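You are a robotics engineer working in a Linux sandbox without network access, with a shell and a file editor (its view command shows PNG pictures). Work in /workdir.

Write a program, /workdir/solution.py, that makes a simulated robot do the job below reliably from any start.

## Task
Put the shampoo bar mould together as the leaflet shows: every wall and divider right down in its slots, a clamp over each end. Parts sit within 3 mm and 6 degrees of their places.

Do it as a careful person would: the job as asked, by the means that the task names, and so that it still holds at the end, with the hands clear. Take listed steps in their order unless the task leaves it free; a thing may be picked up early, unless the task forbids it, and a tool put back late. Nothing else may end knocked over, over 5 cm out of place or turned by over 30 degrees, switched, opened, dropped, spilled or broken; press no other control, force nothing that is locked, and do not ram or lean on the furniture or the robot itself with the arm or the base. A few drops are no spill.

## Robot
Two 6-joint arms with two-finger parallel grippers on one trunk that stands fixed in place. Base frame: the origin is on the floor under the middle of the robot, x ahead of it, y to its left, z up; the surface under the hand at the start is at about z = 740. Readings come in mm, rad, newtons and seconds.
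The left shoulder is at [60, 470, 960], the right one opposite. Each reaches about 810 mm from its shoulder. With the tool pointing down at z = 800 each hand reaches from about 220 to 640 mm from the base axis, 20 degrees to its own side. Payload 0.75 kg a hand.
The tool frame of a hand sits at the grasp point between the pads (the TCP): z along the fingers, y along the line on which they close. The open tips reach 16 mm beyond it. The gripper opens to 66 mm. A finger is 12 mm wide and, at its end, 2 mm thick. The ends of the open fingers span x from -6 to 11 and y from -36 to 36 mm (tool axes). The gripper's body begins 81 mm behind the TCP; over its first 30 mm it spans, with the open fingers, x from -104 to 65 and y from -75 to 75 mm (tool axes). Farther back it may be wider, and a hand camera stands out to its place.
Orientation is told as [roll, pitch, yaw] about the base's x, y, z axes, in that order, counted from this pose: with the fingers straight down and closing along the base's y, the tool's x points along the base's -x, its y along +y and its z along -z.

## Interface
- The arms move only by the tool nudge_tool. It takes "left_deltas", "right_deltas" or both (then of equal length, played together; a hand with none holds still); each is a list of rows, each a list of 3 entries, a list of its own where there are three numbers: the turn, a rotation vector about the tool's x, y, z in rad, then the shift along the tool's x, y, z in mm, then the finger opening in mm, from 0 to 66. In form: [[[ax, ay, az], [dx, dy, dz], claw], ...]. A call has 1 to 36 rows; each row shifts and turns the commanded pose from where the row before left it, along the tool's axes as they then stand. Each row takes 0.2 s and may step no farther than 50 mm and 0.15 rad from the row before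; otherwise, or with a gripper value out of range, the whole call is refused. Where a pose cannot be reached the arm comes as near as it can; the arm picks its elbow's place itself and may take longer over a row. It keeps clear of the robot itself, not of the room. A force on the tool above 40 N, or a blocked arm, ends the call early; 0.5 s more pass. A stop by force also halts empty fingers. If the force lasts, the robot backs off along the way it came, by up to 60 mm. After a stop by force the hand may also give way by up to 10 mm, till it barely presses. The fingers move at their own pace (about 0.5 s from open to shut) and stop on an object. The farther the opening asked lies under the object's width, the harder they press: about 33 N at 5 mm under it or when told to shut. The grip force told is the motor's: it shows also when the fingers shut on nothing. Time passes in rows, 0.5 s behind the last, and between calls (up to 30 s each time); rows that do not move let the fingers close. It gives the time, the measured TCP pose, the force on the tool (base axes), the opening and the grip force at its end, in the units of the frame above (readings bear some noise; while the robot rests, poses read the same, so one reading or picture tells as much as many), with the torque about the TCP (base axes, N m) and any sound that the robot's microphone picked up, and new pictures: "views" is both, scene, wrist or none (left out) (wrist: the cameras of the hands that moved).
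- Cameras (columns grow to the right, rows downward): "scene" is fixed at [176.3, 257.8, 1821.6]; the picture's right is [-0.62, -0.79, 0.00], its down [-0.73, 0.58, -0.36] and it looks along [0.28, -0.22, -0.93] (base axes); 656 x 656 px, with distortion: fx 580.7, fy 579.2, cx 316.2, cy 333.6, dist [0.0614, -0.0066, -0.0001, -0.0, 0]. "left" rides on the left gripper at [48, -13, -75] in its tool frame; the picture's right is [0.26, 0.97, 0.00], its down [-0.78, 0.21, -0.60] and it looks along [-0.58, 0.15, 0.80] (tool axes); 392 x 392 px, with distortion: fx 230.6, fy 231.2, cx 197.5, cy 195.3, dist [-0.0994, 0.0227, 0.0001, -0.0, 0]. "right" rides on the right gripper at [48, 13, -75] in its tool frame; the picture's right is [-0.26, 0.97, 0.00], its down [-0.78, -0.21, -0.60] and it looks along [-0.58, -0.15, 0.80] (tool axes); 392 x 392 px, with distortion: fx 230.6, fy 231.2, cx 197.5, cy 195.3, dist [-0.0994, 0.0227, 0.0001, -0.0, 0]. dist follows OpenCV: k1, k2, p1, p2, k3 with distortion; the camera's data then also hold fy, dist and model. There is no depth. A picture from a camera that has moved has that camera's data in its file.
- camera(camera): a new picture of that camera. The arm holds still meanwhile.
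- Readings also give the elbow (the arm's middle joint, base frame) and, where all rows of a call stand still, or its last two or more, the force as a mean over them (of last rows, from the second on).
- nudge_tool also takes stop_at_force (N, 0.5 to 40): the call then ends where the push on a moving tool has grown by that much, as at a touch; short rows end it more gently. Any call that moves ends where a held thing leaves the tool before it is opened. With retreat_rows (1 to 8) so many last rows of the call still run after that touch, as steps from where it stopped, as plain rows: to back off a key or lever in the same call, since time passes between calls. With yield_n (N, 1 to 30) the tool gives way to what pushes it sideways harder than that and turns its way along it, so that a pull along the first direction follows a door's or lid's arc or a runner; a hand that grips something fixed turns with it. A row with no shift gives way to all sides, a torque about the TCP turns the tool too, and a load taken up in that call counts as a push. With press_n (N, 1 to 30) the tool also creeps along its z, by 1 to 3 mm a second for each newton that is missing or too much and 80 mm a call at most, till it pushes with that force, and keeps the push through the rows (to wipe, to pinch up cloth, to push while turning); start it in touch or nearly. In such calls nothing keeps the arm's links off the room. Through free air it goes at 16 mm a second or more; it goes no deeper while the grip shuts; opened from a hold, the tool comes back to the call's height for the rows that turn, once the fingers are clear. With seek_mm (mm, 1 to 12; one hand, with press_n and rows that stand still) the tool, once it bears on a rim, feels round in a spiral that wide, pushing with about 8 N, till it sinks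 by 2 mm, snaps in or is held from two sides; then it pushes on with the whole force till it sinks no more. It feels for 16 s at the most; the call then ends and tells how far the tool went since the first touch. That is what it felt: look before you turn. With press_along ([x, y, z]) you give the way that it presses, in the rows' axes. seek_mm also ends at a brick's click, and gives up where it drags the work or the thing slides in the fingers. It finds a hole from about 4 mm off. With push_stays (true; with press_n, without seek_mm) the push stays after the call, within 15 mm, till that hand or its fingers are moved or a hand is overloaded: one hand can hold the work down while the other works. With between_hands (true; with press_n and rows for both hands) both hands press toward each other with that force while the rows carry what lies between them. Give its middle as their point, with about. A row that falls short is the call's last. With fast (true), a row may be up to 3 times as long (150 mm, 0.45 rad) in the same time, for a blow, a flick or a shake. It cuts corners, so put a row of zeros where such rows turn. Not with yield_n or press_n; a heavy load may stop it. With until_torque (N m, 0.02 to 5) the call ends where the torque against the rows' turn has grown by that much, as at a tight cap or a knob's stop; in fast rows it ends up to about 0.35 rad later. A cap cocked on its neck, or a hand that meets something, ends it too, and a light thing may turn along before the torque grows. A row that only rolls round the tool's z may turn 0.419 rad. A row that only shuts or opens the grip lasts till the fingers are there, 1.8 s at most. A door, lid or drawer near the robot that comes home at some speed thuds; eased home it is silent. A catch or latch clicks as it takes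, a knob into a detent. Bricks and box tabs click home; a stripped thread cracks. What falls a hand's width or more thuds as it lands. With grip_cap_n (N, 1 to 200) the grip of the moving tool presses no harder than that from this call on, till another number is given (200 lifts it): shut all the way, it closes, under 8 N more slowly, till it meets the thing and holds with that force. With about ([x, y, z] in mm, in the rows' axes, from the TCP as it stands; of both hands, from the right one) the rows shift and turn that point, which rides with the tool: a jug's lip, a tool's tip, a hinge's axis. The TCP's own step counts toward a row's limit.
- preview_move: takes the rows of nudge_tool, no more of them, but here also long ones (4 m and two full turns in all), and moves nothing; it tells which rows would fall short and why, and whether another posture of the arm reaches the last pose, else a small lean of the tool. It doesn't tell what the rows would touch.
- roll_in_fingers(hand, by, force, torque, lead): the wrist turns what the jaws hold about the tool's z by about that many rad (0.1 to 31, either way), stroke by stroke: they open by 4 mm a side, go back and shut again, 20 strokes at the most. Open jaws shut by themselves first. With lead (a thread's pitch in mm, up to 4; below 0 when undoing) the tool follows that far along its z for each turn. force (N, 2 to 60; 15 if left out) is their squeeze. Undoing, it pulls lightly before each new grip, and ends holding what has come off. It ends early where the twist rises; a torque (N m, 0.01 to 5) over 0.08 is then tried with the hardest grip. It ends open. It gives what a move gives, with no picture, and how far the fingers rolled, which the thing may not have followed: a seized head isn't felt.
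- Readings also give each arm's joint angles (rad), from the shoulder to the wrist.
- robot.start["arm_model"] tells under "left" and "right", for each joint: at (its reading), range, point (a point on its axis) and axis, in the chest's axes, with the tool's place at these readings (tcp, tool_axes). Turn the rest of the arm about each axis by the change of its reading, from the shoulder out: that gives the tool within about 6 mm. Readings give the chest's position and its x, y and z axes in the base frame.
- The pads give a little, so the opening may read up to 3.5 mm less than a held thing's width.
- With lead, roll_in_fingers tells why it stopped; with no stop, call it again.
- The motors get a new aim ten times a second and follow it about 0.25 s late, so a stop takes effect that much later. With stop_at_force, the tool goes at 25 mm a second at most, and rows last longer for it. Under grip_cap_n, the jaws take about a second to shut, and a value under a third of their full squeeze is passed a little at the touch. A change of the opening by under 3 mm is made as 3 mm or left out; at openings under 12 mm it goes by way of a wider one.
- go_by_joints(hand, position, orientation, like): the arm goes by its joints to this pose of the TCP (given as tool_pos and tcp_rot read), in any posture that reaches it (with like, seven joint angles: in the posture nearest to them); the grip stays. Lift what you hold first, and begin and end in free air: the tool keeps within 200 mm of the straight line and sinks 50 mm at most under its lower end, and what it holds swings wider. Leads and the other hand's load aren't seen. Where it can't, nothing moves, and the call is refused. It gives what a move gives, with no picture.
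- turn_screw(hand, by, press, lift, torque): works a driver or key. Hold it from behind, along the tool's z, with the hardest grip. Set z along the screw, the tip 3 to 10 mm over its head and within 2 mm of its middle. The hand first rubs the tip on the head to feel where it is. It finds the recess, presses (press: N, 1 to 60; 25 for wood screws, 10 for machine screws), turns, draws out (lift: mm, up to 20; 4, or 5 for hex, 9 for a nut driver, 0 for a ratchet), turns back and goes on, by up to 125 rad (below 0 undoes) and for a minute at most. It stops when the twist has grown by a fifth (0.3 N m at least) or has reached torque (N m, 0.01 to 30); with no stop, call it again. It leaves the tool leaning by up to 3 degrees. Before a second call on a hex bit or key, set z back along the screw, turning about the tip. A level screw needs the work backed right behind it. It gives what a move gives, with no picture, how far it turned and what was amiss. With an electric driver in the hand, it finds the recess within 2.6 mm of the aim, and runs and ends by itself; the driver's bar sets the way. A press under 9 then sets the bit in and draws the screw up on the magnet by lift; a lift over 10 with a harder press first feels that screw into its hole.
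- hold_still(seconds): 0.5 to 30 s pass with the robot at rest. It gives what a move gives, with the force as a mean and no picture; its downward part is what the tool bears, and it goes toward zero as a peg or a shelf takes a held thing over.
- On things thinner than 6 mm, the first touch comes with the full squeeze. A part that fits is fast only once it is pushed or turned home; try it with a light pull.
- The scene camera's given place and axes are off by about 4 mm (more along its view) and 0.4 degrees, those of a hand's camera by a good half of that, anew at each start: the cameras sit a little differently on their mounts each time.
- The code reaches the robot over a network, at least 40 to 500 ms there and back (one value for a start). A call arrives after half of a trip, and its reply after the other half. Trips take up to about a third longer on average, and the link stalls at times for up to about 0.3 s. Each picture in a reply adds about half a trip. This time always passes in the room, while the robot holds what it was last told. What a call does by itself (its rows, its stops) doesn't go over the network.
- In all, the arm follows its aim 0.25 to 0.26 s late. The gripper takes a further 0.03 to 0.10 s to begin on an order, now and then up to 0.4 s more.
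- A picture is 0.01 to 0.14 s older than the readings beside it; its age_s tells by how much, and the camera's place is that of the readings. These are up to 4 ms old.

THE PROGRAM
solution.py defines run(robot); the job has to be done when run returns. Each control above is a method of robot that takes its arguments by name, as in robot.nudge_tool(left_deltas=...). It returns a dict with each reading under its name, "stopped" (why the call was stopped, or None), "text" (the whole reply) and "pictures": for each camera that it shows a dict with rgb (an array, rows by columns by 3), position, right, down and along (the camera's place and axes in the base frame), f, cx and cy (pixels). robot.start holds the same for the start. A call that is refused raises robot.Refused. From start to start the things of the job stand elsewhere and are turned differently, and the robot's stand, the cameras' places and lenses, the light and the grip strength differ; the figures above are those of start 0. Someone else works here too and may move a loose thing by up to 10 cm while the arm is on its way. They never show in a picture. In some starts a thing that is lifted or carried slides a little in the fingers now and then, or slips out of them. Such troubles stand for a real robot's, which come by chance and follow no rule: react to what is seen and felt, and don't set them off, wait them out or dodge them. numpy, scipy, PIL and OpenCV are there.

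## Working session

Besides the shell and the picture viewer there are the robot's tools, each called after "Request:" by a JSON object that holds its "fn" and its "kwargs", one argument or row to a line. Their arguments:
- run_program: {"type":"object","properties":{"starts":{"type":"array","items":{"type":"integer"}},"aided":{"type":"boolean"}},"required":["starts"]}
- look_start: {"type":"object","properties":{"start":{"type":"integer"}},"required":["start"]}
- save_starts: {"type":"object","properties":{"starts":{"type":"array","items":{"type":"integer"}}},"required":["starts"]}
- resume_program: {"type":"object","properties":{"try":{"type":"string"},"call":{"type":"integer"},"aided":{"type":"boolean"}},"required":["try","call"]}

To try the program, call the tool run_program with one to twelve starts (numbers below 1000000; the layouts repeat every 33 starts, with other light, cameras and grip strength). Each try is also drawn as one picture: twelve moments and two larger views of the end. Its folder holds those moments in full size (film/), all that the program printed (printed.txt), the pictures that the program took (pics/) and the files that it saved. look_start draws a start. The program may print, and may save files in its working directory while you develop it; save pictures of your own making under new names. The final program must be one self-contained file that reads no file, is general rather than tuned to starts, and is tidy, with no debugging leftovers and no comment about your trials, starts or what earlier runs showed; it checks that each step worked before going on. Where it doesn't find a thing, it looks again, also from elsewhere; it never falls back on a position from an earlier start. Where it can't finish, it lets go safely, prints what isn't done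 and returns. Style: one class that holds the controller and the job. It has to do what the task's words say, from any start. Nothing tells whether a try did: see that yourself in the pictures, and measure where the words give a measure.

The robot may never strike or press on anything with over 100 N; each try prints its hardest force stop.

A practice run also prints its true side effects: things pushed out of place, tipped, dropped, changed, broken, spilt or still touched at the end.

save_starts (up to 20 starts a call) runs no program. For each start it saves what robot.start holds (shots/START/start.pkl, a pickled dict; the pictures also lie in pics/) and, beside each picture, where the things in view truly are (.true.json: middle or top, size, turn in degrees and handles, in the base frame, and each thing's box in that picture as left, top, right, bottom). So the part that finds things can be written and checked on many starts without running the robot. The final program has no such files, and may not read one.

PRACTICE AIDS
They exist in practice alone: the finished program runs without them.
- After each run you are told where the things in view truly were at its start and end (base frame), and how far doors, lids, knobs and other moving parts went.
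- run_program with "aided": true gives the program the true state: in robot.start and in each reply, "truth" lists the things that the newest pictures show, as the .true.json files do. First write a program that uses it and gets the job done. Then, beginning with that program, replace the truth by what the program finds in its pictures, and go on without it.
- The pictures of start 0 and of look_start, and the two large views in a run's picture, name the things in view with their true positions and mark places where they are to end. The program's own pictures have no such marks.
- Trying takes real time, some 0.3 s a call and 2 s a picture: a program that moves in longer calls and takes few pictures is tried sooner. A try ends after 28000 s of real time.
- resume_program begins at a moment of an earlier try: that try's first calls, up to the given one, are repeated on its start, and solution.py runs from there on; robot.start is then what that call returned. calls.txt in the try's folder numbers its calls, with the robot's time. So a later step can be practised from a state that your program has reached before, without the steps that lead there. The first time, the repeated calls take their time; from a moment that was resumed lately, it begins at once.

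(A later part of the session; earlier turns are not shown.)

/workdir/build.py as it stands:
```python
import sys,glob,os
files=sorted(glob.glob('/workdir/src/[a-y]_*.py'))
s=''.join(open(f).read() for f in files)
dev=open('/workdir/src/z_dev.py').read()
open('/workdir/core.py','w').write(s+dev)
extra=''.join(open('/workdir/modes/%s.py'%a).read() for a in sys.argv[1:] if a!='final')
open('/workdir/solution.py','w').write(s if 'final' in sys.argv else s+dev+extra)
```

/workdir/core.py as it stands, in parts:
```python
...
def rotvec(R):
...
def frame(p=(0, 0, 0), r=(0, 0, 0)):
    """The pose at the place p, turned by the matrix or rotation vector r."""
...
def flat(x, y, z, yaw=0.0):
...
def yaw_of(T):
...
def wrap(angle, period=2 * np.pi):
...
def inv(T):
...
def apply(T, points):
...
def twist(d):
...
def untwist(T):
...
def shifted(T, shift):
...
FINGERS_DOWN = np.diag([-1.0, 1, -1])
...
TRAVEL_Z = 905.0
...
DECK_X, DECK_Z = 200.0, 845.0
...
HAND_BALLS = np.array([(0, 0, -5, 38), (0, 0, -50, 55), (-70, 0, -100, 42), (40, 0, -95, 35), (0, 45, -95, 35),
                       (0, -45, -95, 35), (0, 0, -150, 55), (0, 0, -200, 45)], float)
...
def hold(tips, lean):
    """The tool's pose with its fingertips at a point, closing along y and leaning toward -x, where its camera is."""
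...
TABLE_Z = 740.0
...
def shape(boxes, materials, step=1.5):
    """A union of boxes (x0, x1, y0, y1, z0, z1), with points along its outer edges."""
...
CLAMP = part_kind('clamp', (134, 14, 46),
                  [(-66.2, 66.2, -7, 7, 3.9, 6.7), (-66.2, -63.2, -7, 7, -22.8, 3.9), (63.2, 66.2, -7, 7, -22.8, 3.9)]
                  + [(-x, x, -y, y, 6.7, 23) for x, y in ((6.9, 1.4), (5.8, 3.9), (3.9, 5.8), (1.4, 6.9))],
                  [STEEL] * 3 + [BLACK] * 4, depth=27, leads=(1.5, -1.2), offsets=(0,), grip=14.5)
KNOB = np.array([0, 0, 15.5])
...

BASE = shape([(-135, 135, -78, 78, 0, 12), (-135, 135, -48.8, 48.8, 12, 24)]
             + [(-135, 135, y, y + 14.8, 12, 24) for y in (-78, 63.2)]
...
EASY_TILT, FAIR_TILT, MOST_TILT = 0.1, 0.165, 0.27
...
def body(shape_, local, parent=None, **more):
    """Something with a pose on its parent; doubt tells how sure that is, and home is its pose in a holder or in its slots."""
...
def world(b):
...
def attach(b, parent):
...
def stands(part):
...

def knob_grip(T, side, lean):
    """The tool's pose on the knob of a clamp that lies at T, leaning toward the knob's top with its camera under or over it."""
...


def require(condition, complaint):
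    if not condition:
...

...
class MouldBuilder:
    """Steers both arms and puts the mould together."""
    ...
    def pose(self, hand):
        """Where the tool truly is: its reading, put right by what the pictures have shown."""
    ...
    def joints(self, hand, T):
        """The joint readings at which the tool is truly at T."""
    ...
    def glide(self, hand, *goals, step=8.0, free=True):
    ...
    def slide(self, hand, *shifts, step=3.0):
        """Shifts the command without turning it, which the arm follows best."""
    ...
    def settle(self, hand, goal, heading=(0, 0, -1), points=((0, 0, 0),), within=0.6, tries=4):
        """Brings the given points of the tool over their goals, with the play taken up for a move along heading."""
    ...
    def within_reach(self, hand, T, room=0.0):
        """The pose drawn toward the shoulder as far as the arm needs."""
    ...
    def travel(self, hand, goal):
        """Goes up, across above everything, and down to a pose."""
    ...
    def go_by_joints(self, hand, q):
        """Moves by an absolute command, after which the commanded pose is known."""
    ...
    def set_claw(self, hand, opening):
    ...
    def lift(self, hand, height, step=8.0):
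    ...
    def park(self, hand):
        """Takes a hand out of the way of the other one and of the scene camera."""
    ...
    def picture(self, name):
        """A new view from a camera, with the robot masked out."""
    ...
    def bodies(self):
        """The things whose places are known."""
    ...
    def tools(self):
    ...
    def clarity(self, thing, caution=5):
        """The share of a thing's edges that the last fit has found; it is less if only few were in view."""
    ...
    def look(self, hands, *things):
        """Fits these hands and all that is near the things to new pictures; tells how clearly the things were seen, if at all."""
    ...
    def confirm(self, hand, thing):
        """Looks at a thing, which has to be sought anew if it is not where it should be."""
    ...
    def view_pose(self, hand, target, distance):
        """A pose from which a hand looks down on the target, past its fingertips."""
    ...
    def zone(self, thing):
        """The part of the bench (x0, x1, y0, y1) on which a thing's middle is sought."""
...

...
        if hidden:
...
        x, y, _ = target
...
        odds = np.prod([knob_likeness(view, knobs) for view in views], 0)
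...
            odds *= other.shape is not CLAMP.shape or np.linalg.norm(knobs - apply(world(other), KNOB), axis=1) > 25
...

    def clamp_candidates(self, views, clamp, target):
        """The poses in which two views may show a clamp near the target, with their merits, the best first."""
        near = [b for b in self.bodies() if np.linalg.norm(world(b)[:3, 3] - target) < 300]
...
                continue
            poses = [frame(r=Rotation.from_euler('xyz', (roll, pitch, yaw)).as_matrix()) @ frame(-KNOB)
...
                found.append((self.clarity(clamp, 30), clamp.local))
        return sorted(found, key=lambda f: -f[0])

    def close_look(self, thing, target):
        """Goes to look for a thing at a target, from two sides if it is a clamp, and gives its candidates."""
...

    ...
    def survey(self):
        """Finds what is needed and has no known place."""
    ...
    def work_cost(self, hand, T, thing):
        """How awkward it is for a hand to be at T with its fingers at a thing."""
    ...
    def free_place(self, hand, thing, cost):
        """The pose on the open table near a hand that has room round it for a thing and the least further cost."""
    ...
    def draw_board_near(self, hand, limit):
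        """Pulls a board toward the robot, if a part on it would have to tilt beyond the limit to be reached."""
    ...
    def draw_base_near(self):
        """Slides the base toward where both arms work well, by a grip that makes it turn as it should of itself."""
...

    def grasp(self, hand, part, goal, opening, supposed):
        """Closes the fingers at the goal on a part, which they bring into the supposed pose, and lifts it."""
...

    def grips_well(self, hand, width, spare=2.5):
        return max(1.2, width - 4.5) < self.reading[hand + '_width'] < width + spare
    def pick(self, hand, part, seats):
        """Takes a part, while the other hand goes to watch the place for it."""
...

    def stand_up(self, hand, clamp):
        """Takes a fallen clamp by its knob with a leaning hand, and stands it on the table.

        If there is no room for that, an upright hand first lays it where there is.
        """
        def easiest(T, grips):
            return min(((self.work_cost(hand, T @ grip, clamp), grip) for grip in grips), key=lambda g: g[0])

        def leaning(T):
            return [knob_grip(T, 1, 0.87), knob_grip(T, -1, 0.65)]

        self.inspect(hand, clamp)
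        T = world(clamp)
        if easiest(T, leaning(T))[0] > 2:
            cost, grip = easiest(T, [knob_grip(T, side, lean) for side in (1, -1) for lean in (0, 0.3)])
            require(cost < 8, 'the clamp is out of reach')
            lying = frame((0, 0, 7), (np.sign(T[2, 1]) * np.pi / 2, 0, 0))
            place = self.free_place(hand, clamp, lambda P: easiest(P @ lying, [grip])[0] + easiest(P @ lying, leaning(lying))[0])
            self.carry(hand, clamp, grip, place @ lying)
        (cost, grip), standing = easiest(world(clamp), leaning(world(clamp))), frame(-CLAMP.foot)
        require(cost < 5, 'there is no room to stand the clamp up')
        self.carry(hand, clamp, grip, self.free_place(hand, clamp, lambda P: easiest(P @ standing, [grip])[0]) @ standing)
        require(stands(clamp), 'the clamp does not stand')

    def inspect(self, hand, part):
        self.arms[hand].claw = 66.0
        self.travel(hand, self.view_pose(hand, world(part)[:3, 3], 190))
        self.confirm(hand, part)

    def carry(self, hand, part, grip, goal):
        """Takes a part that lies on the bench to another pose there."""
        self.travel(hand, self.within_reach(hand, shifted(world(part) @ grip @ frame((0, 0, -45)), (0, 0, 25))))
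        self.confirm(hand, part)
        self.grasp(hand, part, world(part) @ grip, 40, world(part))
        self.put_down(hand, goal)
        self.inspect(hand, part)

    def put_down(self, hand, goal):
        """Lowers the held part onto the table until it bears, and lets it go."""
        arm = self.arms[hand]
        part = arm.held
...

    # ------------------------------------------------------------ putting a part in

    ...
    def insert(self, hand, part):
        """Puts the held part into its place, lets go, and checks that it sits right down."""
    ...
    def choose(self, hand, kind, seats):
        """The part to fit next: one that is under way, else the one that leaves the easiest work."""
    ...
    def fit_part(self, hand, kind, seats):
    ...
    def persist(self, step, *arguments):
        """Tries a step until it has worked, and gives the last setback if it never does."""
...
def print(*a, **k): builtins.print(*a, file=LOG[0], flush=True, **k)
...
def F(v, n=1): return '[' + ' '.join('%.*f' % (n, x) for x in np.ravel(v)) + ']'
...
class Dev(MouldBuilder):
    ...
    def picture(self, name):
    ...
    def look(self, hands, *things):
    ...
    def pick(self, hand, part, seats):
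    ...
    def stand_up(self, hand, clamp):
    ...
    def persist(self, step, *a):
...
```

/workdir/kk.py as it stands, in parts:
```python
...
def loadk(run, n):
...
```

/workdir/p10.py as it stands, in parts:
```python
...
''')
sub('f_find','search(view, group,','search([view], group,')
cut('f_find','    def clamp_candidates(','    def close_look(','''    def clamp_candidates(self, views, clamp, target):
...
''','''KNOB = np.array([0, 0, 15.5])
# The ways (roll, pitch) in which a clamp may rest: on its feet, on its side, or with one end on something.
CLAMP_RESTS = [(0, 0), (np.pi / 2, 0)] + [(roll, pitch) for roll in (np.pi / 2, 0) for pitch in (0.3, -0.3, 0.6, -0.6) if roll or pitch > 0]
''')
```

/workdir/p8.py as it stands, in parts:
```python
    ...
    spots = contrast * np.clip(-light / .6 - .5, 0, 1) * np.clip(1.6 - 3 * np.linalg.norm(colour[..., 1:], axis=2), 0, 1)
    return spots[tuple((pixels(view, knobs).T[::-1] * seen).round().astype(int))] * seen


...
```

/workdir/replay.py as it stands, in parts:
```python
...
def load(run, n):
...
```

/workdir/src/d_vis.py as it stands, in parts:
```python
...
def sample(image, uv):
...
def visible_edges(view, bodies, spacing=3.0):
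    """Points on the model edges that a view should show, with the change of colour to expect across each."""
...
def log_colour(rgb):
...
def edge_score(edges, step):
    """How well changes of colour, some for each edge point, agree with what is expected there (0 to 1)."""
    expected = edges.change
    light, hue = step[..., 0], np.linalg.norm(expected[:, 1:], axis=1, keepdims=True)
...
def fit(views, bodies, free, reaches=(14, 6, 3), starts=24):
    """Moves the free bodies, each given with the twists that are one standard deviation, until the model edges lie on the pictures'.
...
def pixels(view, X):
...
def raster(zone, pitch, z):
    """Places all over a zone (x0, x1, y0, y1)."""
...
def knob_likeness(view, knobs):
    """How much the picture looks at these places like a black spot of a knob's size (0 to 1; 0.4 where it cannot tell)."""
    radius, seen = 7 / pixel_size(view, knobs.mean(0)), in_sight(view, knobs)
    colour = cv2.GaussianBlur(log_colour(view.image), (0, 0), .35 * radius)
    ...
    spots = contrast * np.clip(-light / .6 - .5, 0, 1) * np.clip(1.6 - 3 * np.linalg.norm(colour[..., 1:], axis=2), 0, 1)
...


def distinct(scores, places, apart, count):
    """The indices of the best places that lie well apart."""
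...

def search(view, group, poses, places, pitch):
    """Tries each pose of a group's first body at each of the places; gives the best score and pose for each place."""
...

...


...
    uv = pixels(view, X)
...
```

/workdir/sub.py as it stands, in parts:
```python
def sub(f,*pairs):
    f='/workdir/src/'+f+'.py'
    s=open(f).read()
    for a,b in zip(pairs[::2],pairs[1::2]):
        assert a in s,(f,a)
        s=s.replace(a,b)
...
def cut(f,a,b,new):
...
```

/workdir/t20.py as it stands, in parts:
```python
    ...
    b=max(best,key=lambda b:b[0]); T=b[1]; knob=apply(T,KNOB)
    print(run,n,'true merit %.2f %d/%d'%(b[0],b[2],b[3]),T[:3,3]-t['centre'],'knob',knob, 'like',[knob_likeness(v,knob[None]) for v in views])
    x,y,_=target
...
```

```bash
cd /workdir && cat > p11.py <<'EOF'
from sub import *
s=open('/workdir/src_024/d_vis.py').read()
cut('d_vis','def search(',None,s[s.index('def search('):].rstrip('\n')+'''


def strange_lines(view, known):
    """The direction of the lines in a picture that no known body explains, as vectors of twice their normal's angle."""
    down, right = np.gradient(cv2.GaussianBlur(log_colour(view.image), (0, 0), .7), axis=(0, 1))
    lines = np.dstack([(right ** 2 - down ** 2).sum(2), 2 * (right * down).sum(2)])
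    lines /= (right ** 2 + down ** 2).sum(2, keepdims=True) + 1.6e-3
    lines *= cv2.copyMakeBorder(1 - view.mask[1:-1, 1:-1], 1, 1, 1, 1, cv2.BORDER_CONSTANT, value=0)[..., None]
    for point in visible_edges(view, known, 1).uv.round().astype(int).tolist():
        cv2.circle(lines, point, 2, (0, 0), -1)
    return cv2.GaussianBlur(lines, (0, 0), 1.5)


def clamp_likeness(view, lines, T, places):
    """How well the steel edges of a clamp, in the pose T shifted to each of the places, lie on lines of a picture."""
    steel = np.flatnonzero(CLAMP.shape.points[:, 2] < 7)[::9]
    X = apply(T, CLAMP.shape.points[steel])[:, None] + places
    uv = pixels(view, X)
    x, y = np.moveaxis(pixels(view, X + CLAMP.shape.along[steel, None] @ T[:3, :3].T) - uv, 2, 0)
    return ((sample(lines, uv) * np.dstack([y * y - x * x, -2 * x * y])).sum(2) / (x * x + y * y + .01)).mean(0)
''')
sub('f_find','search([view], group,','search(view, group,')
sub('d_vis','''(0 to 1)."""
    radius, seen''','''(0 to 1; 0.4 where it cannot tell)."""
    radius, seen''','''    return spots[tuple((pixels(view, knobs).T[::-1] * seen).round().astype(int))] * seen
''','''    return np.where(seen, spots[tuple((pixels(view, knobs).T[::-1] * seen).round().astype(int))], .4)
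''')
cut('f_find','    def clamp_candidates(','    def close_look(','''    def knob_places(self, views, target, hidden):
        """Likely places for a clamp's knob near a target, with their odds; if it is hidden, it hangs in the mould."""
        if hidden:
            knobs = apply(world(self.base), np.vstack([raster((-130, 130, -55, 55), 4, z) for z in (62, 70, 78)]))
            knobs = knobs[np.linalg.norm(knobs - target, axis=1) < 130]
            return knobs, np.ones(len(knobs))
        x, y, _ = target
        knobs = np.vstack([raster((x - 150, x + 150, y - 150, y + 150), 4, TABLE_Z + z) for z in range(7, 115, 8)])
        odds = np.prod([knob_likeness(view, knobs) for view in views], 0)
        for other in self.bodies():
            odds *= other.shape is not CLAMP.shape or np.linalg.norm(knobs - apply(world(other), KNOB), axis=1) > 25
        best = np.argsort(-odds)[:min(3000, (odds > 0.2).sum())]
        return knobs[best], odds[best]

    def clamp_candidates(self, views, clamp, target):
        """The poses in which two views may show a clamp near the target, with their merits, the best first."""
        near = [b for b in self.bodies() if np.linalg.norm(world(b)[:3, 3] - target) < 300]
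        lines, found = [strange_lines(view, near + [body(CLAMP.shape, np.eye(4))]) for view in views], []
        for roll, pitch in CLAMP_RESTS:
            knobs, odds = self.knob_places(views, target, roll > 3)
            if any(merit > 0.78 for merit, _ in found) or not len(knobs):
                continue
            poses = [frame(r=Rotation.from_euler('xyz', (roll, pitch, yaw)).as_matrix()) @ frame(-KNOB)
                     for yaw in np.arange(0, 2 * np.pi if pitch or 1 < roll < 2 else np.pi, 0.08)]
            scores = np.array([sum(clamp_likeness(*pair, T, knobs) for pair in zip(views, lines)) for T in poses])
            for k in distinct(scores.max(0) * odds ** 0.5, knobs, 15, 4):
                clamp.local = shifted(poses[scores[:, k].argmax()], knobs[k])
                for reaches in ((10, 5), (5, 3)):
                    fit(views, near + [clamp], [(clamp, np.diag([4, 4, 4, 0.04, 0.06, 0.06]))], reaches, 12)
                found.append((self.clarity(clamp, 30), clamp.local))
        return sorted(found, key=lambda f: -f[0])

''')
sub('c_parts','''# The ways (roll, pitch) in which a clamp may rest: on its feet, on its side, or with one end on something.
CLAMP_RESTS = [(0, 0), (np.pi / 2, 0)] + [(roll, pitch) for roll in (np.pi / 2, 0) for pitch in (0.3, -0.3, 0.6, -0.6) if roll or pitch > 0]
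''','''# The ways (roll, pitch) in which a clamp may rest: on its feet, on its side or on its back, level or with one end on something.
CLAMP_RESTS = [(0, 0), (np.pi / 2, 0), (0, 0.25), (np.pi, 0), (np.pi, 0.3), (0, 0.55)] + [(np.pi / 2, s) for s in (0.3, -0.3, 0.6, -0.6)]
''')
EOF
python p11.py && python build.py drop && cat > t25.py <<'EOF'
from kk import *
import io, time
S=pickle.load(open('ktrue.pkl','rb'))
for run,n,merit,T in S[int(sys.argv[1])::2]:
    m, views, clamp, target, truth = loadk(run,n); t=time.time()
    f=MouldBuilder.clamp_candidates(m,views,clamp,target)
    ts=min([x for x in truth if x['name']=='mould clamp'],key=lambda x:np.linalg.norm(np.array(x['centre'])-T[:3,3]))
    ok=lambda P: np.linalg.norm(P[:3,3]-ts['centre'])<16 and abs(wrap(yaw_of(P)-np.radians(ts['yaw']),np.pi))<.2 and abs(np.degrees(np.arccos(P[2,2]))-ts.get('tilt',0))<25
    import builtins
    builtins.print('%s/%d t%d %.2f | got %.2f false %.2f dz %.0f %.0fs'%(run,n,ts.get('tilt',0),merit,max([a for a,P in f if ok(P)],default=0),max([a for a,P in f if not ok(P)],default=0),f[0][1][2,3]-ts['centre'][2] if f else 0,time.time()-t),flush=True)
EOF
python t25.py 0 > o0.txt 2>&1 & python t25.py 1 > o1.txt 2>&1 & sleep 560; cat o0.txt o1.txt | wc -l
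```

```text
66
```

```bash
cd /workdir && grep -A14 -m1 "== stand up left" runs/027_start104/log.txt | cut -c1-250; grep -B3 -A6 -m1 "50 N" runs/027_start110/log.txt | cut -c1-250;  grep -B3 -A3 -m1 "40 N" runs/027_start110/log.txt | cut -c1-250
```

```text
== stand up left
    L129 clamp 0.86 abs [1.3 -0.7 3.5] dyaw -2 tilt 90 # base 8/8 board 200/240 *clamp 226/258 0.2s left jump [1.7 1.3 1.6] [-0.2 0.9 -0.1] q [0.40 -0.10 2.33 0.03 0.88 -0.02]
    L130 clamp 0.79 abs [1.2 -0.7 3.7] dyaw -1 tilt 90 # board 72/124 *clamp 232/288 0.2s left jump [4.9 -0.2 4.3] [0.7 2.5 -0.5] q [0.66 0.26 2.11 -0.27 1.03 2.52]
    L131 clamp 0.95 abs [-3.0 -2.0 -0.8] dyaw -0 tilt 90 # base 70/71 *clamp 238/246 side 60/72 long 10/10 end 56/57 0.3s left jump [-2.6 -4.3 -0.4] [0.7 0.5 1.1] q [0.72 -0.05 2.28 0.01 0.89 0.02]
    L132 clamp 0.78 abs [-2.9 -2.1 -0.7] dyaw -0 tilt 90 # base 42/43 *clamp 244/309 0.2s left jump [-6.7 1.9 -0.4] [2.9 0.7 0.1] q [0.11 0.24 2.36 0.82 0.88 0.64]
  !! stop left [301 302 762] t 1202.2 ): the force on the tool passed its limit at 62 N  []
  !! SETBACK the clamp is not in the fingers t 1202.2 L 132 l w 34.4 z 762 r w 65.9 z 967
    C133 scene base [0.94 0.66] abs [1.9 -3.2] yaw -62 true -62
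== stand up left
    L134 clamp 0.92 abs [10.7 -4.7 -0.7] dyaw -2 tilt 90 # base 69/71 *clamp 195/208 side 59/75 end 40/40 short 21/21 0.3s left jump [11.5 -5.3 0.4] [1.0 -0.8 -1.6] q [0.67 -0.06 2.28 0.02 0.87 -0.03]
    L135 clamp 0.81 abs [10.2 -4.6 -0.6] dyaw -2 tilt 90 # base 59/61 *clamp 248/301 0.2s left jump [12.3 -4.9 -0.6] [0.6 -0.9 -1.0] q [0.09 0.26 2.35 0.87 0.91 0.56]
  !! stop left [296 305 761] t 1246.1 ): the force on the tool passed its limit at 60 N  []
  !! SETBACK the clamp is not in the fingers t 1246.1 L 135 l w 34.6 z 761 r w 65.9 z 967
    C136 scene base [0.94 0.66] abs [1.7 -3.1] yaw -62 true -62
== stand up left
== stand up right
    L93 clamp 0.93 abs [-1.7 2.2 0.5] dyaw 0 tilt 90 # base 137/185 board 176/232 *clamp 247/261 side 61/77 long 9/10 end 40/45 short 10/18 0.4s right jump [-0.3 -2.3 3.4] [-0.3 0.0 0.1] q [0.62 0.49 1.47 0.01 1.17 0.01]
    L94 clamp 0.83 abs [-1.9 2.9 0.6] dyaw -0 tilt 90 # base 89/90 board 198/205 *clamp 222/261 side 8/8 0.4s right jump [-1.0 1.5 4.3] [-0.5 0.4 -0.5] q [0.69 0.60 1.46 -0.10 1.12 1.39]
  !! stop right [289 -221 766] t 901.6 ): the force on the tool passed its limit at 50 N  []
    L95 clamp 0.95 abs [-5.3 2.6 -0.5] dyaw -1 tilt 90 # base 151/153 *clamp 240/248 side 77/91 long 24/27 end 9/21 short 16/19 short 16/20 short 1/2 0.4s right jump [-0.1 -4.8 -2.9] [0.2 0.4 -1.5] q [0.82 0.09 2.13 0.02 0.93 -0.00]
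    L96 clamp 0.86 abs [-5.5 2.4 -0.5] dyaw -0 tilt 90 # base 36/39 *clamp 272/310 0.2s right jump [-2.6 -11.7 -5.2] [-3.1 -1.0 -2.2] q [0.27 0.30 2.26 0.92 0.89 0.83]
    L97 clamp 0.77 abs [-3.8 3.0 -0.6] dyaw 0 tilt 0 # base 143/146 *clamp 178/227 side 77/89 long 70/71 end 18/36 short 42/45 short 41/43 short 5/5 0.4s right jump [1.1 0.7 -0.6] [0.0 -0.0 0.2] q [0.82 0.11 2.06 0.01 0.97 -0.02]
== pick right clamp [295 -212 762] t 964.0
    L98 base 0.96 abs [-3.8 4.5] yaw -49 true 131 # clamp 115/144 side 107/113 side 74/78 long 47/47 end 81/82 short 89/92 short 112/113 short 38/38 0.3s left jump [-0.8 -1.1 0.1] [0.2 -0.1 -0.5] q [1.03 0.27 1.82 -0.07 0.29 0.08]
    L99 clamp 0.83 abs [-2.6 4.4 -0.6] dyaw 0 tilt 0 # base 145/167 *clamp 196/230 side 98/119 long 48/53 end 20/35 short 36/38 short 36/42 short 40/43 short 31/33 2.8s right jump [2.3 -3.8 2.1] [-1.3 -0.5 -0.0] q [0.65 -0.00 2.41 0.33 0.51 -0.76]
== stand up left
    L111 clamp 0.87 abs [0.2 2.7 -0.4] dyaw -1 tilt 90 # base 0/4 board 246/274 *clamp 233/262 0.2s left jump [-0.5 0.3 -0.3] [-0.2 0.1 -0.1] q [0.63 -0.04 2.25 0.03 0.86 -0.02]
    L112 clamp 0.87 abs [-0.2 3.3 -0.3] dyaw -0 tilt 90 # base 41/46 board 138/166 *clamp 221/250 end 3/6 0.2s left jump [-0.8 1.9 -0.5] [-1.1 0.3 -0.2] q [0.60 0.09 2.34 0.04 0.67 -0.41]
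  !! stop left [309 299 771] t 1099.7 ): the force on the tool passed its limit at 40 N  []
  !! stop left [312 297 770] t 1104.6 ): the force on the tool passed its limit at 62 N  []
  !! SETBACK the clamp is not in the fingers t 1104.6 L 112 l w 20.5 z 770 r w 66.1 z 969
    C113 scene base [0.93 0.65] abs [-4.2 3.9] yaw -49 true 131
```

```bash
cd /workdir && python replay.py 27:104 132 135 27:110 112 96 94 >/dev/null; cat > t26.py <<'EOF'
from replay import *
for run,n in (('27:104',132),('27:104',135),('27:110',112),('27:110',96)):
    m,hands,things=load(run,n); h=hands[0]; MouldBuilder.look(m,hands,*things); c=things[0]
    T=world(c); print(run,n,'clamp',F(T[:3,3]),'up',F(T[2,:3],2),'tool in clamp',F(apply(inv(T),m.pose(h)[:3,3])),'z',F((inv(T)@m.pose(h))[:3,2],2),'x',F((inv(T)@m.pose(h))[:3,0],2), 'shift',F(m.arms[h].shift),'turn',F(np.degrees(rotvec(m.arms[h].turn))))
EOF
python - <<'EOF'
import re
s=open('/workdir/t26.py').read().replace("print(run","import builtins; builtins.print(run")
open('/workdir/t26.py','w').write(s)
EOF
python t26.py; cat o0.txt o1.txt | awk '{g=$6; f=$8; if(($3>=0.73 || $2=="t180"|| $2=="t157") && (g<0.75 || f>0.7)) print}'; cat o0.txt o1.txt | wc -l
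```

```text
27:104 132 clamp [291.1 279.9 746.3] up [-0.01 1.00 0.03] tool in clamp [5.2 74.8 50.1] z [0.02 -0.82 -0.57] x [-0.02 0.57 -0.82] shift [-0.8 -2.7 5.1] turn [3.9 2.5 -0.9]
27:104 135 clamp [290.2 280.4 746.4] up [-0.01 1.00 0.03] tool in clamp [-15.3 74.6 51.3] z [0.01 -0.81 -0.59] x [0.03 0.59 -0.81] shift [11.6 -7.6 4.6] turn [4.5 1.6 -1.9]
27:110 112 clamp [310.8 290.3 746.7] up [0.01 1.00 -0.04] tool in clamp [0.5 82.7 18.0] z [0.00 -1.00 -0.02] x [-0.01 -0.02 1.00] shift [-0.5 6.2 1.7] turn [-0.2 0.3 0.1]
27:110 96 clamp [290.5 -212.6 746.5] up [-0.00 1.00 -0.02] tool in clamp [-5.8 71.6 60.7] z [0.03 -0.83 -0.56] x [0.03 0.56 -0.83] shift [-8.4 -2.6 -3.5] turn [-1.8 -3.1 -0.2]
27:104/100 t13 0.84 | got 0.00 false 0.61 dz 5 66s
27:117/143 t180 0.50 | got 0.69 false 0.59 dz 0 19s
27:118/93 t0 0.76 | got 0.00 false 0.47 dz 21 57s
27:118/99 t0 0.79 | got 0.00 false 0.60 dz 5 28s
27:125/135 t13 0.83 | got 0.00 false 0.77 dz 5 52s
27:117/140 t180 0.58 | got 0.69 false 0.66 dz 3 27s
27:125/95 t90 0.85 | got 0.85 false 0.73 dz -0 6s
27:125/132 t13 0.73 | got 0.00 false 0.56 dz 8 23s
27:125/148 t157 0.54 | got 0.00 false 0.56 dz 35 30s
68
```

View /workdir/v/m.png

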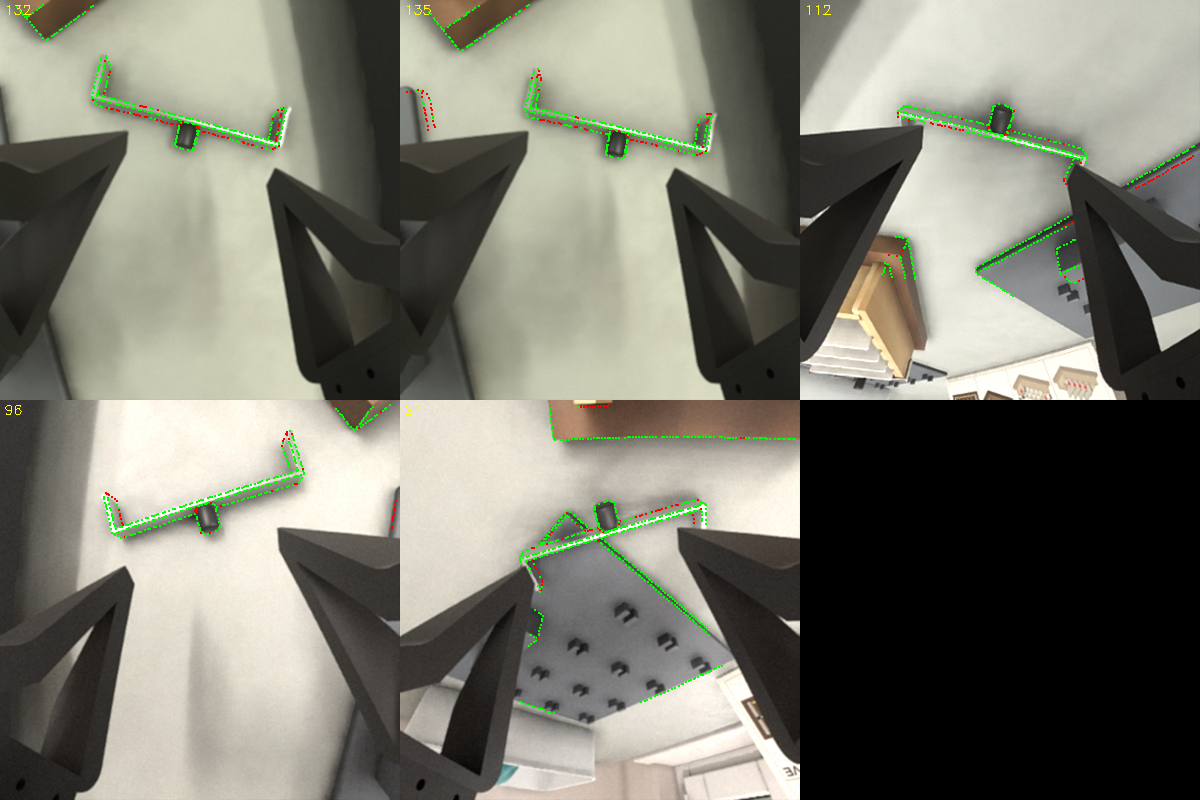

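```bash
cd /workdir && cat > t26.py <<'EOF'
from replay import *
import builtins
for run,n,stop in (('27:104',132,(301,302,762)),('27:104',135,(296,305,761)),('27:110',112,(309,299,771)),('27:110',112,(312,297,770))):
    m,hands,things=load(run,n); h=hands[0]; MouldBuilder.look(m,hands,*things); c=things[0]
    T=world(c); P=m.pose(h); P[:3,3]=stop
    builtins.print(run,n,'axis',F(T[:3,2],2),'tips in clamp',F(apply(inv(T)@P,(0,0,16))), 'tipz %.1f'%apply(P,(0,0,16))[2],'balls z',F(apply(P,HAND_BALLS[:,:3])[:,2]-HAND_BALLS[:,3],0))
EOF
python t26.py; grep -n "" runs/027_start104/calls.txt | awk '$2>1185 && $2<1210' | tr '\n' ';'; grep -n "" runs/027_start110/calls.txt | awk '$2>1085 && $2<1110'| tr '\n' ';'; ls runs/027_start104/film; grep -E "^  (plan|!! stop)" runs/024_start*/log.txt | grep -c stop; grep -l "stand up" runs/02[24]*/log.txt
```

```text
27:104 132 axis [0.40 0.92 0.03] tips in clamp [-0.0 1.7 15.6] tipz 748.5 balls z [728 749 766 829 808 806 833 885]
27:104 135 axis [0.38 0.92 0.03] tips in clamp [4.1 0.9 15.9] tipz 747.8 balls z [727 747 762 827 804 805 830 881]
27:110 112 axis [-0.57 0.82 -0.04] tips in clamp [-3.1 8.7 7.0] tipz 755.0 balls z [738 766 833 829 830 831 866 926]
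27:110 112 axis [-0.57 0.82 -0.04] tips in clamp [-4.5 7.6 3.7] tipz 754.0 balls z [737 765 832 828 829 830 865 925]
609:609 1185.8 s nudge_tool;610:610 1185.9 s camera;611:611 1192.5 s nudge_tool;612:612 1194.2 s nudge_tool;613:613 1194.3 s camera;614:614 1195.9 s nudge_tool;615:615 1198.3 s nudge_tool;616:616 1199.9 s nudge_tool;617:617 1201.4 s nudge_tool;618:618 1202.2 s nudge_tool;619:619 1203.8 s nudge_tool;620:620 1208.3 s nudge_tool;621:621 1209.1 s go_by_joints;622:622 1209.9 s nudge_tool;564:564 1087.6 s nudge_tool;565:565 1089.0 s nudge_tool;566:566 1089.3 s camera;567:567 1092.8 s nudge_tool;568:568 1094.8 s nudge_tool;569:569 1095.2 s camera;570:570 1097.3 s nudge_tool;571:571 1099.7 s nudge_tool;572:572 1101.5 s nudge_tool;573:573 1103.5 s nudge_tool;574:574 1104.6 s nudge_tool;575:575 1106.0 s nudge_tool;00_0s.png
01_71s.png
02_111s.png
03_184s.png
04_257s.png
05_405s.png
06_578s.png
07_825s.png
08_993s.png
09_1178s.png
10_1328s.png
11_1538s.png
12
runs/022_start115/log.txt
```

```bash
cd /workdir && grep -n "" runs/027_start110/calls.txt | awk '$2>884 && $2<906 {printf "%s %s; ", $2, substr($4,1,5)}'; echo; grep -B2 -A2 -m1 "55 N" runs/027_start117/log.txt | cut -c1-220;  grep -n "" runs/027_start117/calls.txt | awk '$2>1112 && $2<1136 {printf "%s %s; ", $2, substr($4,1,5)}'; echo; cat o0.txt o1.txt | awk '{if($2=="t180"|| $2=="t157" || $8>0.7) print}'; cat o0.txt o1.txt | wc -l
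```

```text
892.0 nudge; 893.4 nudge; 896.1 nudge; 897.5 nudge; 898.4 nudge; 899.4 nudge; 900.4 nudge; 901.6 nudge; 903.8 nudge; 
    L121 clamp 0.86 abs [2.7 -2.4 2.6] dyaw 0 tilt 90 # board 327/419 *clamp 223/253 0.2s left jump [-0.5 1.2 1.1] [-0.7 0.1 -0.4] q [0.20 0.24 1.89 0.08 0.96 -0.06]
    L122 clamp 0.88 abs [2.7 -2.4 2.4] dyaw 0 tilt 90 # board 224/260 *clamp 228/255 0.2s left jump [1.8 1.0 7.9] [-0.1 -1.1 -1.3] q [0.17 0.40 1.77 0.08 0.97 -2.49]
  !! stop left [286 257 763] t 1132.0 ): the force on the tool passed its limit at 55 N  []
    L123 clamp 0.89 abs [0.3 1.7 1.0] dyaw 0 tilt 90 # base 60/87 *clamp 182/199 side 47/53 end 5/5 short 2/3 0.2s left jump [0.7 4.7 0.5] [0.7 1.0 -0.6] q [0.76 -0.01 2.23 0.08 0.89 -0.06]
    L124 clamp 0.80 abs [0.2 1.6 1.0] dyaw 0 tilt 90 # base 13/13 board 4/4 *clamp 251/308 0.2s left jump [-11.7 0.5 -3.1] [0.4 1.0 -0.7] q [0.20 0.29 2.31 0.93 0.92 0.68]
1113.0 nudge; 1115.6 nudge; 1117.0 nudge; 1119.5 nudge; 1123.9 nudge; 1126.7 nudge; 1128.0 nudge; 1129.0 nudge; 1130.0 nudge; 1131.0 nudge; 1132.0 nudge; 1134.4 nudge; 
27:117/131 t180 0.43 | got 0.85 false 0.69 dz -1 23s
27:117/137 t180 0.50 | got 0.80 false 0.62 dz -6 17s
27:117/143 t180 0.50 | got 0.69 false 0.59 dz 0 19s
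27:118/116 t180 0.35 | got 0.85 false 0.69 dz 0 19s
27:118/122 t180 0.37 | got 0.82 false 0.43 dz 1 10s
27:125/135 t13 0.83 | got 0.00 false 0.77 dz 5 52s
27:125/151 t157 0.47 | got 0.00 false 0.50 dz -8 54s
27:117/134 t180 0.44 | got 0.80 false 0.58 dz -2 20s
27:117/140 t180 0.58 | got 0.69 false 0.66 dz 3 27s
27:118/113 t180 0.43 | got 0.81 false 0.54 dz 1 18s
27:118/119 t180 0.38 | got 0.78 false 0.62 dz 1 58s
27:118/125 t180 0.35 | got 0.76 false 0.50 dz 2 32s
27:125/95 t90 0.85 | got 0.85 false 0.73 dz -0 6s
27:125/148 t157 0.54 | got 0.00 false 0.56 dz 35 30s
27:125/154 t157 0.53 | got 0.00 false 0.56 dz -25 28s
75
```

```bash
cd /workdir && grep -n "" runs/027_start117/calls.txt | awk '$2>1123 && $2<1130'; grep -n "" runs/027_start104/calls.txt | awk '$2>1194 && $2<1199'; cat > modes/probe.py <<'EOF'

def run(robot):
    hand = 'left'; r = robot.start
    def show(r): builtins.print(F(r[hand + '_tool_pos']), F(r[hand + '_contact_force'], 0), F(r[hand + '_ft_torque'], 2), '%.1f' % r[hand + '_width'], (r.get('stopped') or '')[-30:])
    show(r)
    R = Rotation.from_euler('xyz', r[hand + '_tcp_rot']).as_matrix() @ FINGERS_DOWN
    for k in range(9):
        r = robot.nudge_tool(left_deltas=[[[0, 0, 0], (R.T @ [0, 0, -1.25]).tolist(), 0.0]]); show(r)
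        if r['stopped']: break
EOF
python build.py probe
```

```text
562:562 1123.9 s nudge_tool
563:563 1126.7 s nudge_tool
564:564 1128.0 s nudge_tool
565:565 1129.0 s nudge_tool
612:612 1194.2 s nudge_tool
613:613 1194.3 s camera
614:614 1195.9 s nudge_tool
615:615 1198.3 s nudge_tool
```

Request:
{"fn": "resume_program", "kwargs": {
  "try": "027_start117",
  "call": 564,
  "aided": true
}}

```text
start 117: the program ran to its end; ended at 1137 s after 9 calls; force stops 0; side effects: md clamp1 is still touched; picture: runs/028_start117/film.png
truly, at the start (base frame, mm): mould base middle [515.0, -44.0, 752.0], turned 28.0 degrees; mould side middle [504.0, 263.0, 780.0], turned -97.0 degrees; mould end middle [649.0, -268.0, 774.0], turned -89.0 degrees; mould clamp middle [374.0, -386.0, 763.0], turned -82.0 degrees; mould side middle [569.0, 256.0, 780.0], turned -97.0 degrees; mould end middle [652.0, -412.0, 774.0], turned -89.0 degrees; mould clamp middle [457.0, 379.0, 756.0], turned 119.0 degrees; long divider middle [639.0, 248.0, 774.0], turned -97.0 degrees; short divider middle [514.0, -270.0, 780.0], turned -89.0 degrees; short divider middle [517.0, -414.0, 780.0], turned -89.0 degrees; short divider middle [579.0, -269.0, 780.0], turned -89.0 degrees; short divider middle [582.0, -413.0, 780.0], turned -89.0 degrees; parts board middle [551.0, -342.0, 759.0], turned -89.0 degrees; teal t-shirt middle [556.0, -618.0, 776.0], its own corners (two of the hem, then the upper outer ends) [[569.0, -700.0, 746.0], [552.0, -631.0, 745.0], [660.0, -571.0, 745.0], [481.0, -675.0, 745.0]], the middle of its top edge [581.0, -540.0, 750.0], 19% lying open; parts board middle [539.0, 259.0, 759.0], turned -97.0 degrees; laundry tub middle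 [565.0, -626.0, 782.0], turned -90.0 degrees
truly, at the end (base frame, mm): mould base middle [345.0, 5.0, 752.0], turned -48.0 degrees; mould side middle [387.0, 42.0, 783.0], turned 132.0 degrees; mould end middle [275.0, 84.0, 789.0], turned -138.0 degrees; mould clamp middle [415.0, -73.0, 810.0], turned -138.0 degrees; mould side middle [303.0, -32.0, 783.0], turned -48.0 degrees; mould end middle [416.0, -73.0, 789.0], turned 41.0 degrees; mould clamp middle [289.0, 241.0, 747.0], turned 157.0 degrees; long divider middle [345.0, 6.0, 789.0], turned -48.0 degrees; short divider middle [385.0, -39.0, 795.0], turned 42.0 degrees; short divider middle [358.0, -9.0, 795.0], turned 42.0 degrees; short divider middle [332.0, 21.0, 795.0], turned 42.0 degrees; short divider middle [305.0, 51.0, 795.0], turned 42.0 degrees; parts board middle [539.0, 259.0, 759.0], turned -97.0 degrees; parts board middle [553.0, -340.0, 759.0], turned -90.0 degrees; leaflet middle [807.0, -42.0, 873.0], turned -89.0 degrees; laundry tub middle [565.0, 566.0, 782.0], turned -90.0 degrees
[296.3 257.3 761.8] [0 -1 3] [0.13 0.14 -0.08] 12.2 
[296.5 257.2 760.4] [0 -0 3] [0.16 0.18 -0.06] 12.2 
[296.4 257.3 760.1] [1 -1 3] [0.16 0.16 -0.07] 12.2 
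[296.6 257.2 759.3] [-0 -0 5] [0.10 0.04 -0.05] 12.2 
[296.7 257.3 758.0] [-1 -1 5] [0.09 0.03 -0.07] 12.2 
[296.8 257.3 757.6] [1 0 8] [0.17 0.06 -0.03] 12.2 
[296.8 257.3 757.5] [-2 2 12] [0.21 0.01 -0.08] 12.2 
[296.9 257.3 757.5] [-3 3 16] [0.28 0.04 -0.05] 12.2 
[296.6 257.4 757.2] [-4 4 24] [0.38 0.00 -0.06] 12.2 
[296.7 257.4 757.2] [-5 6 28] [0.43 -0.01 -0.07] 12.2
```

```bash
cd /workdir && cat > p12.py <<'EOF'
from sub import *
cut('c_parts','def knob_grip(','def require(','''def clamp_grip(turn, tips, side, lean):
    """The tool's pose on a lying clamp, closing along it and leaning toward its knob, with the camera on either side."""
    return flat(0, 0, 0, turn) @ frame(tips, [(0, -side, 0), (0, 0, 1), (-side, 0, 0)]) @ hold((0, 0, 0), side * lean) @ frame((-3, 0, 0))


def knob_grips(T, leans):
    """Grips with level jaws on the knob of a clamp that has fallen and lies at T."""
    return [NS(grip=clamp_grip(np.arctan2(-T[2, 0], T[2, 1]), (0, 6 * np.sin(lean) - 4, 9.7 + 6 * np.cos(lean)), side, lean),
               width=CLAMP.thick, seat=None) for side, lean in leans]


def leg_grips():
    """Grips on a clamp's legs by which it can be turned from its back onto its side."""
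    return [NS(grip=clamp_grip(turn, (x, 0, -9), side, -0.8), width=3, seat=None)
            for turn in (0, np.pi) for x in (-64.7, 64.7) for side in (1, -1)]


''')
sub('c_parts','''BASE = shape([''','''# The camera's side and the hand's lean for grips on the knob of a lying clamp: those that can stand it up, and others.
LEANING, UPRIGHT = ((1, 0.87), (-1, 0.65)), ((1, 0), (-1, 0), (1, 0.3), (-1, 0.3))

BASE = shape([''','''(0.3, -0.3, 0.6, -0.6)]

''','''(0.3, -0.3, 0.6, -0.6)]
''')
cut('g_job','    def stand_up(','    # ------------------------------------------------------------ putting a part in','''    def stand_up(self, hand, clamp):
        """Takes a fallen clamp by its knob with a leaning hand, and stands it on the table.

        If the hand cannot get at it so, it first lays the clamp where it can.
        """
        def easiest(T, plans):
            return min(((self.work_cost(hand, T @ plan.grip, clamp), plan) for plan in plans), key=lambda p: p[0])

        self.inspect(hand, clamp)
        for most in (2, 4, 6):
            T = world(clamp)
            cost, plan = easiest(T, knob_grips(T, LEANING))
            if cost < most:
                plan.rest = frame(-CLAMP.foot)
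                self.carry(hand, clamp, plan)
                break
            cost, plan = easiest(T, leg_grips() if T[2, 2] < -0.5 else knob_grips(T, UPRIGHT))
            require(cost < 8, 'the clamp is out of reach')
            plan.rest = frame((0, 0, 7), (-np.sign(plan.grip[1, 2]) * np.pi / 2, 0, 0))
            self.carry(hand, clamp, plan, lambda T: min(10, easiest(T, knob_grips(T, LEANING))[0]))
        require(stands(clamp), 'the clamp does not stand')

    def inspect(self, hand, part):
        self.arms[hand].claw = 66.0
        self.travel(hand, self.view_pose(hand, world(part)[:3, 3], 190))
        self.confirm(hand, part)

    def carry(self, hand, part, plan, further=lambda T: 0):
        """Takes a part that lies on the bench to a free place."""
        self.travel(hand, self.within_reach(hand, shifted(world(part) @ plan.grip @ frame((0, 0, -45)), (0, 0, 25))))
        self.confirm(hand, part)
        self.grasp(hand, part, plan, world(part), plan.width + 24)
        self.put_down(hand, further)
        self.inspect(hand, part)

    def put_down(self, hand, further=lambda T: 0):
        """Lowers the held part onto a free place of the table until it bears, and lets it go."""
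        arm = self.arms[hand]
        part, rest = arm.held, arm.plan.rest
        goal = self.free_place(hand, part, lambda T: self.work_cost(hand, T @ rest @ inv(part.local), part) + further(T @ rest)) @ rest
        self.travel(hand, shifted(goal @ inv(part.local), (0, 0, 16)))
        self.creep(hand, np.array([0, 0, -26]))
        self.set_claw(hand, arm.plan.width + 24)
        attach(part, None)
        part.local, part.found, part.doubt, arm.held = shifted(goal, (part.local - goal)[:3, 3] * [1, 1, 0]), True, 5.0, None
        self.glide(hand, shifted(self.pose(hand) @ frame((0, 0, -20)), (0, 0, 25)), free=False)

''')
cut('g_job','    def grasp(','    def grips_well(','''    def grasp(self, hand, part, plan, supposed, opening):
        """Closes the fingers on a part as planned, which brings it into the supposed pose, and lifts it."""
        arm, goal = self.arms[hand], supposed @ plan.grip
        arm.plan, arm.claw, gap = plan, min(66.0, opening), 0 if stands(part) else 16
        self.glide(hand, goal @ frame((0, 0, -32)), step=12)
        self.settle(hand, goal @ frame((0, 0, -gap)), goal[:3, 2], within=1.2, tries=3)
        if gap and self.creep(hand, gap * goal[:3, 2]):
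            self.slide(hand, -3 * goal[:3, 2])
        self.set_claw(hand, 0.0)
        require(self.grips_well(hand, plan.width), f'the {part.name} is not in the fingers')
        missed = untwist(inv(goal) @ self.pose(hand)) * [1, 0, 1, 0, 1, 0]
        part.parent, part.local, part.home, arm.held = arm.tool, inv(goal @ twist(missed)) @ supposed, None, part
        self.lift(hand, 32, step=6)
        require(self.grips_well(hand, plan.width), f'the {part.name} has slipped out of the fingers')

''')
EOF
echo
```

```text
(no output)
```

```bash
cd /workdir && python - <<'EOF'
s=open('p12.py').read()
s=s.replace('''        part.parent, part.local, part.home, arm.held = arm.tool, inv(goal @ twist(missed)) @ supposed, None, part
        self.lift(hand, 32, step=6)
        require(self.grips_well(hand, plan.width), f'the {part.name} has slipped out of the fingers')
''','''        self.lift(hand, 32 + part.kind.depth * (part.parent is self.base), step=6)
        require(self.grips_well(hand, plan.width), f'the {part.name} has slipped out of the fingers')
        part.parent, part.local, part.home, arm.held = arm.tool, inv(goal @ twist(missed)) @ supposed, None, part
''')
s+='''
sub('g_job',"""                                  seat=seats[np.argmin(strains)], near_end=np.sign(grip[0, 0])))
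""","""                                  seat=seats[np.argmin(strains)], near_end=np.sign(grip[0, 0]), width=kind.thick,
                                  rest=frame(-kind.foot)))
""","""        self.arms[hand].plan = plan
        self.grasp(hand, part, taken @ plan.grip, opening, taken)
""","""        self.grasp(hand, part, plan, taken, opening)
""")
cut('g_job','    def fit_part(','    def persist(',\'\'\'    def fit_part(self, hand, kind, seats):
        arm = self.arms[hand]
        self.survey()
        if arm.held is not None and arm.plan.seat is None:
            self.put_down(hand)
        if arm.held is None:
            self.draw_board_near(hand, MOST_TILT)
        for _ in range(2):
            self.draw_base_near()
        part = self.choose(hand, kind, seats)
        if arm.held is None and kind is CLAMP and not stands(part):
            self.stand_up(hand, part)
        if arm.held is None:
            self.pick(hand, part, seats)
        self.insert(hand, part)

    def lose(self, hand):
        """Takes note that a part has left the fingers. A clamp is sought anew; a plate may have dropped into its slots."""
        arm = self.arms[hand]
        part, arm.held = arm.held, None
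        if part.kind is CLAMP:
            attach(part, None)
            part.found = False
        else:
            part.parent, part.local, part.doubt = self.base, arm.plan.seat, 5.0

    def draw_back(self, hand):
        """Frees a hand after a setback and raises it, with its part if it still has one."""
        arm = self.arms[hand]
        if arm.held is not None and not self.grips_well(hand, arm.plan.width):
            self.lose(hand)
        if arm.held is None and arm.claw == 0:
            self.set_claw(hand, self.reading[hand + '_width'] + 10)
        self.lift(hand, max(0, TRAVEL_Z - self.pose(hand)[2, 3]))
        if not arm.command_known and self.pose(hand)[2, 3] > TRAVEL_Z - 30:
            self.go_by_joints(hand, self.joints(hand, self.within_reach(hand, self.pose(hand), 0.1)))

\'\'\')
cut('g_job','        part = self.arms[hand].held\\n        if part is not None:','        self.park(hand)',"""        if self.arms[hand].held is not None:
            self.put_down(hand)
""")
sub('e_motion',"""    def settle(""",\'\'\'    def creep(self, hand, way):
        """Goes along a way in short steps until the tool meets something, and tells whether it has."""
        count = round(np.linalg.norm(way) / 2)
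        self.slide(hand, 2 * way / count, step=2)
        before = np.array(self.reading[hand + '_contact_force'])
        for _ in range(count - 2):
            if not self.slide(hand, way / count, step=1.2) or (before - self.reading[hand + '_contact_force']) @ way > 14 * count:
                return True
        return False

    def settle(\'\'\')
sub('e_motion',"""            if not self.slide(hand, way / count, step=1.2) or (before - self.reading[hand + '_contact_force']) @ way > 14 * count:
""","""            done = self.slide(hand, way / count, step=1.2)
            if not done or (before - self.reading[hand + '_contact_force']) @ way / np.linalg.norm(way) > 7:
""")
sub('f_find',"""        middle, views = self.view_pose(hand, target, 230), []
""","""        middle, views = self.view_pose(hand, target, 235), []
""","""            views[-1].camera = body(None, world(views[-1].camera))
""","""            views[-1].camera = body(None, world(views[-1].camera))
        if hand != thing.hand:
            self.park(hand)
""","raster(self.zone(thing), 3, TABLE_Z + 25)","raster(self.zone(thing), 3, TABLE_Z + 40)",
"""            targets = [place for place in targets if all(np.linalg.norm(place - seen) > 45 for seen in visited)]
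""","""            targets = [np.maximum(place, (DECK_X + 60, -np.inf, 0)) for place in targets]
            targets = [place for place in targets if all(np.linalg.norm(place - seen) > 45 for seen in visited)]
""","near + [body(CLAMP.shape, np.eye(4))]","near + self.tools()")
'''
open('p12.py','w').write(s)
EOF
python p12.py && python build.py drop && python -m pyflakes core.py 2>/dev/null | head; sed -n '/def free_place/,/def pull/p' src/g_job.py; sed -n '/def clear_away/,/def build/p' src/g_job.py
```

```text
    def free_place(self, hand, thing, cost):
        """The pose on the open table near a hand that has room round it for a thing and the least further cost."""
        places = [flat(x, y * SIDE[hand], TABLE_Z, yaw) for x in range(290, 400, 25) for y in range(170, 440, 35)
                  for yaw in np.arange(0, 2 * np.pi, np.pi / 8)]
        places = sorted(((self.room_round(thing, T), T) for T in places), key=lambda p: -p[0])[:len(places) // 2]
        return min(places, key=lambda p: cost(p[1]) + 0.08 * max(0, 40 - p[0]) + 0.003 * abs(p[1][1, 3]))[1]

    def pull(self, hand, thing, grip, width, route):
    def clear_away(self, hand):
        """Puts down what a hand still holds, and leaves the hand clear of the bench."""
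        if self.arms[hand].held is not None:
            self.put_down(hand)
        self.park(hand)

    def build(self):
```

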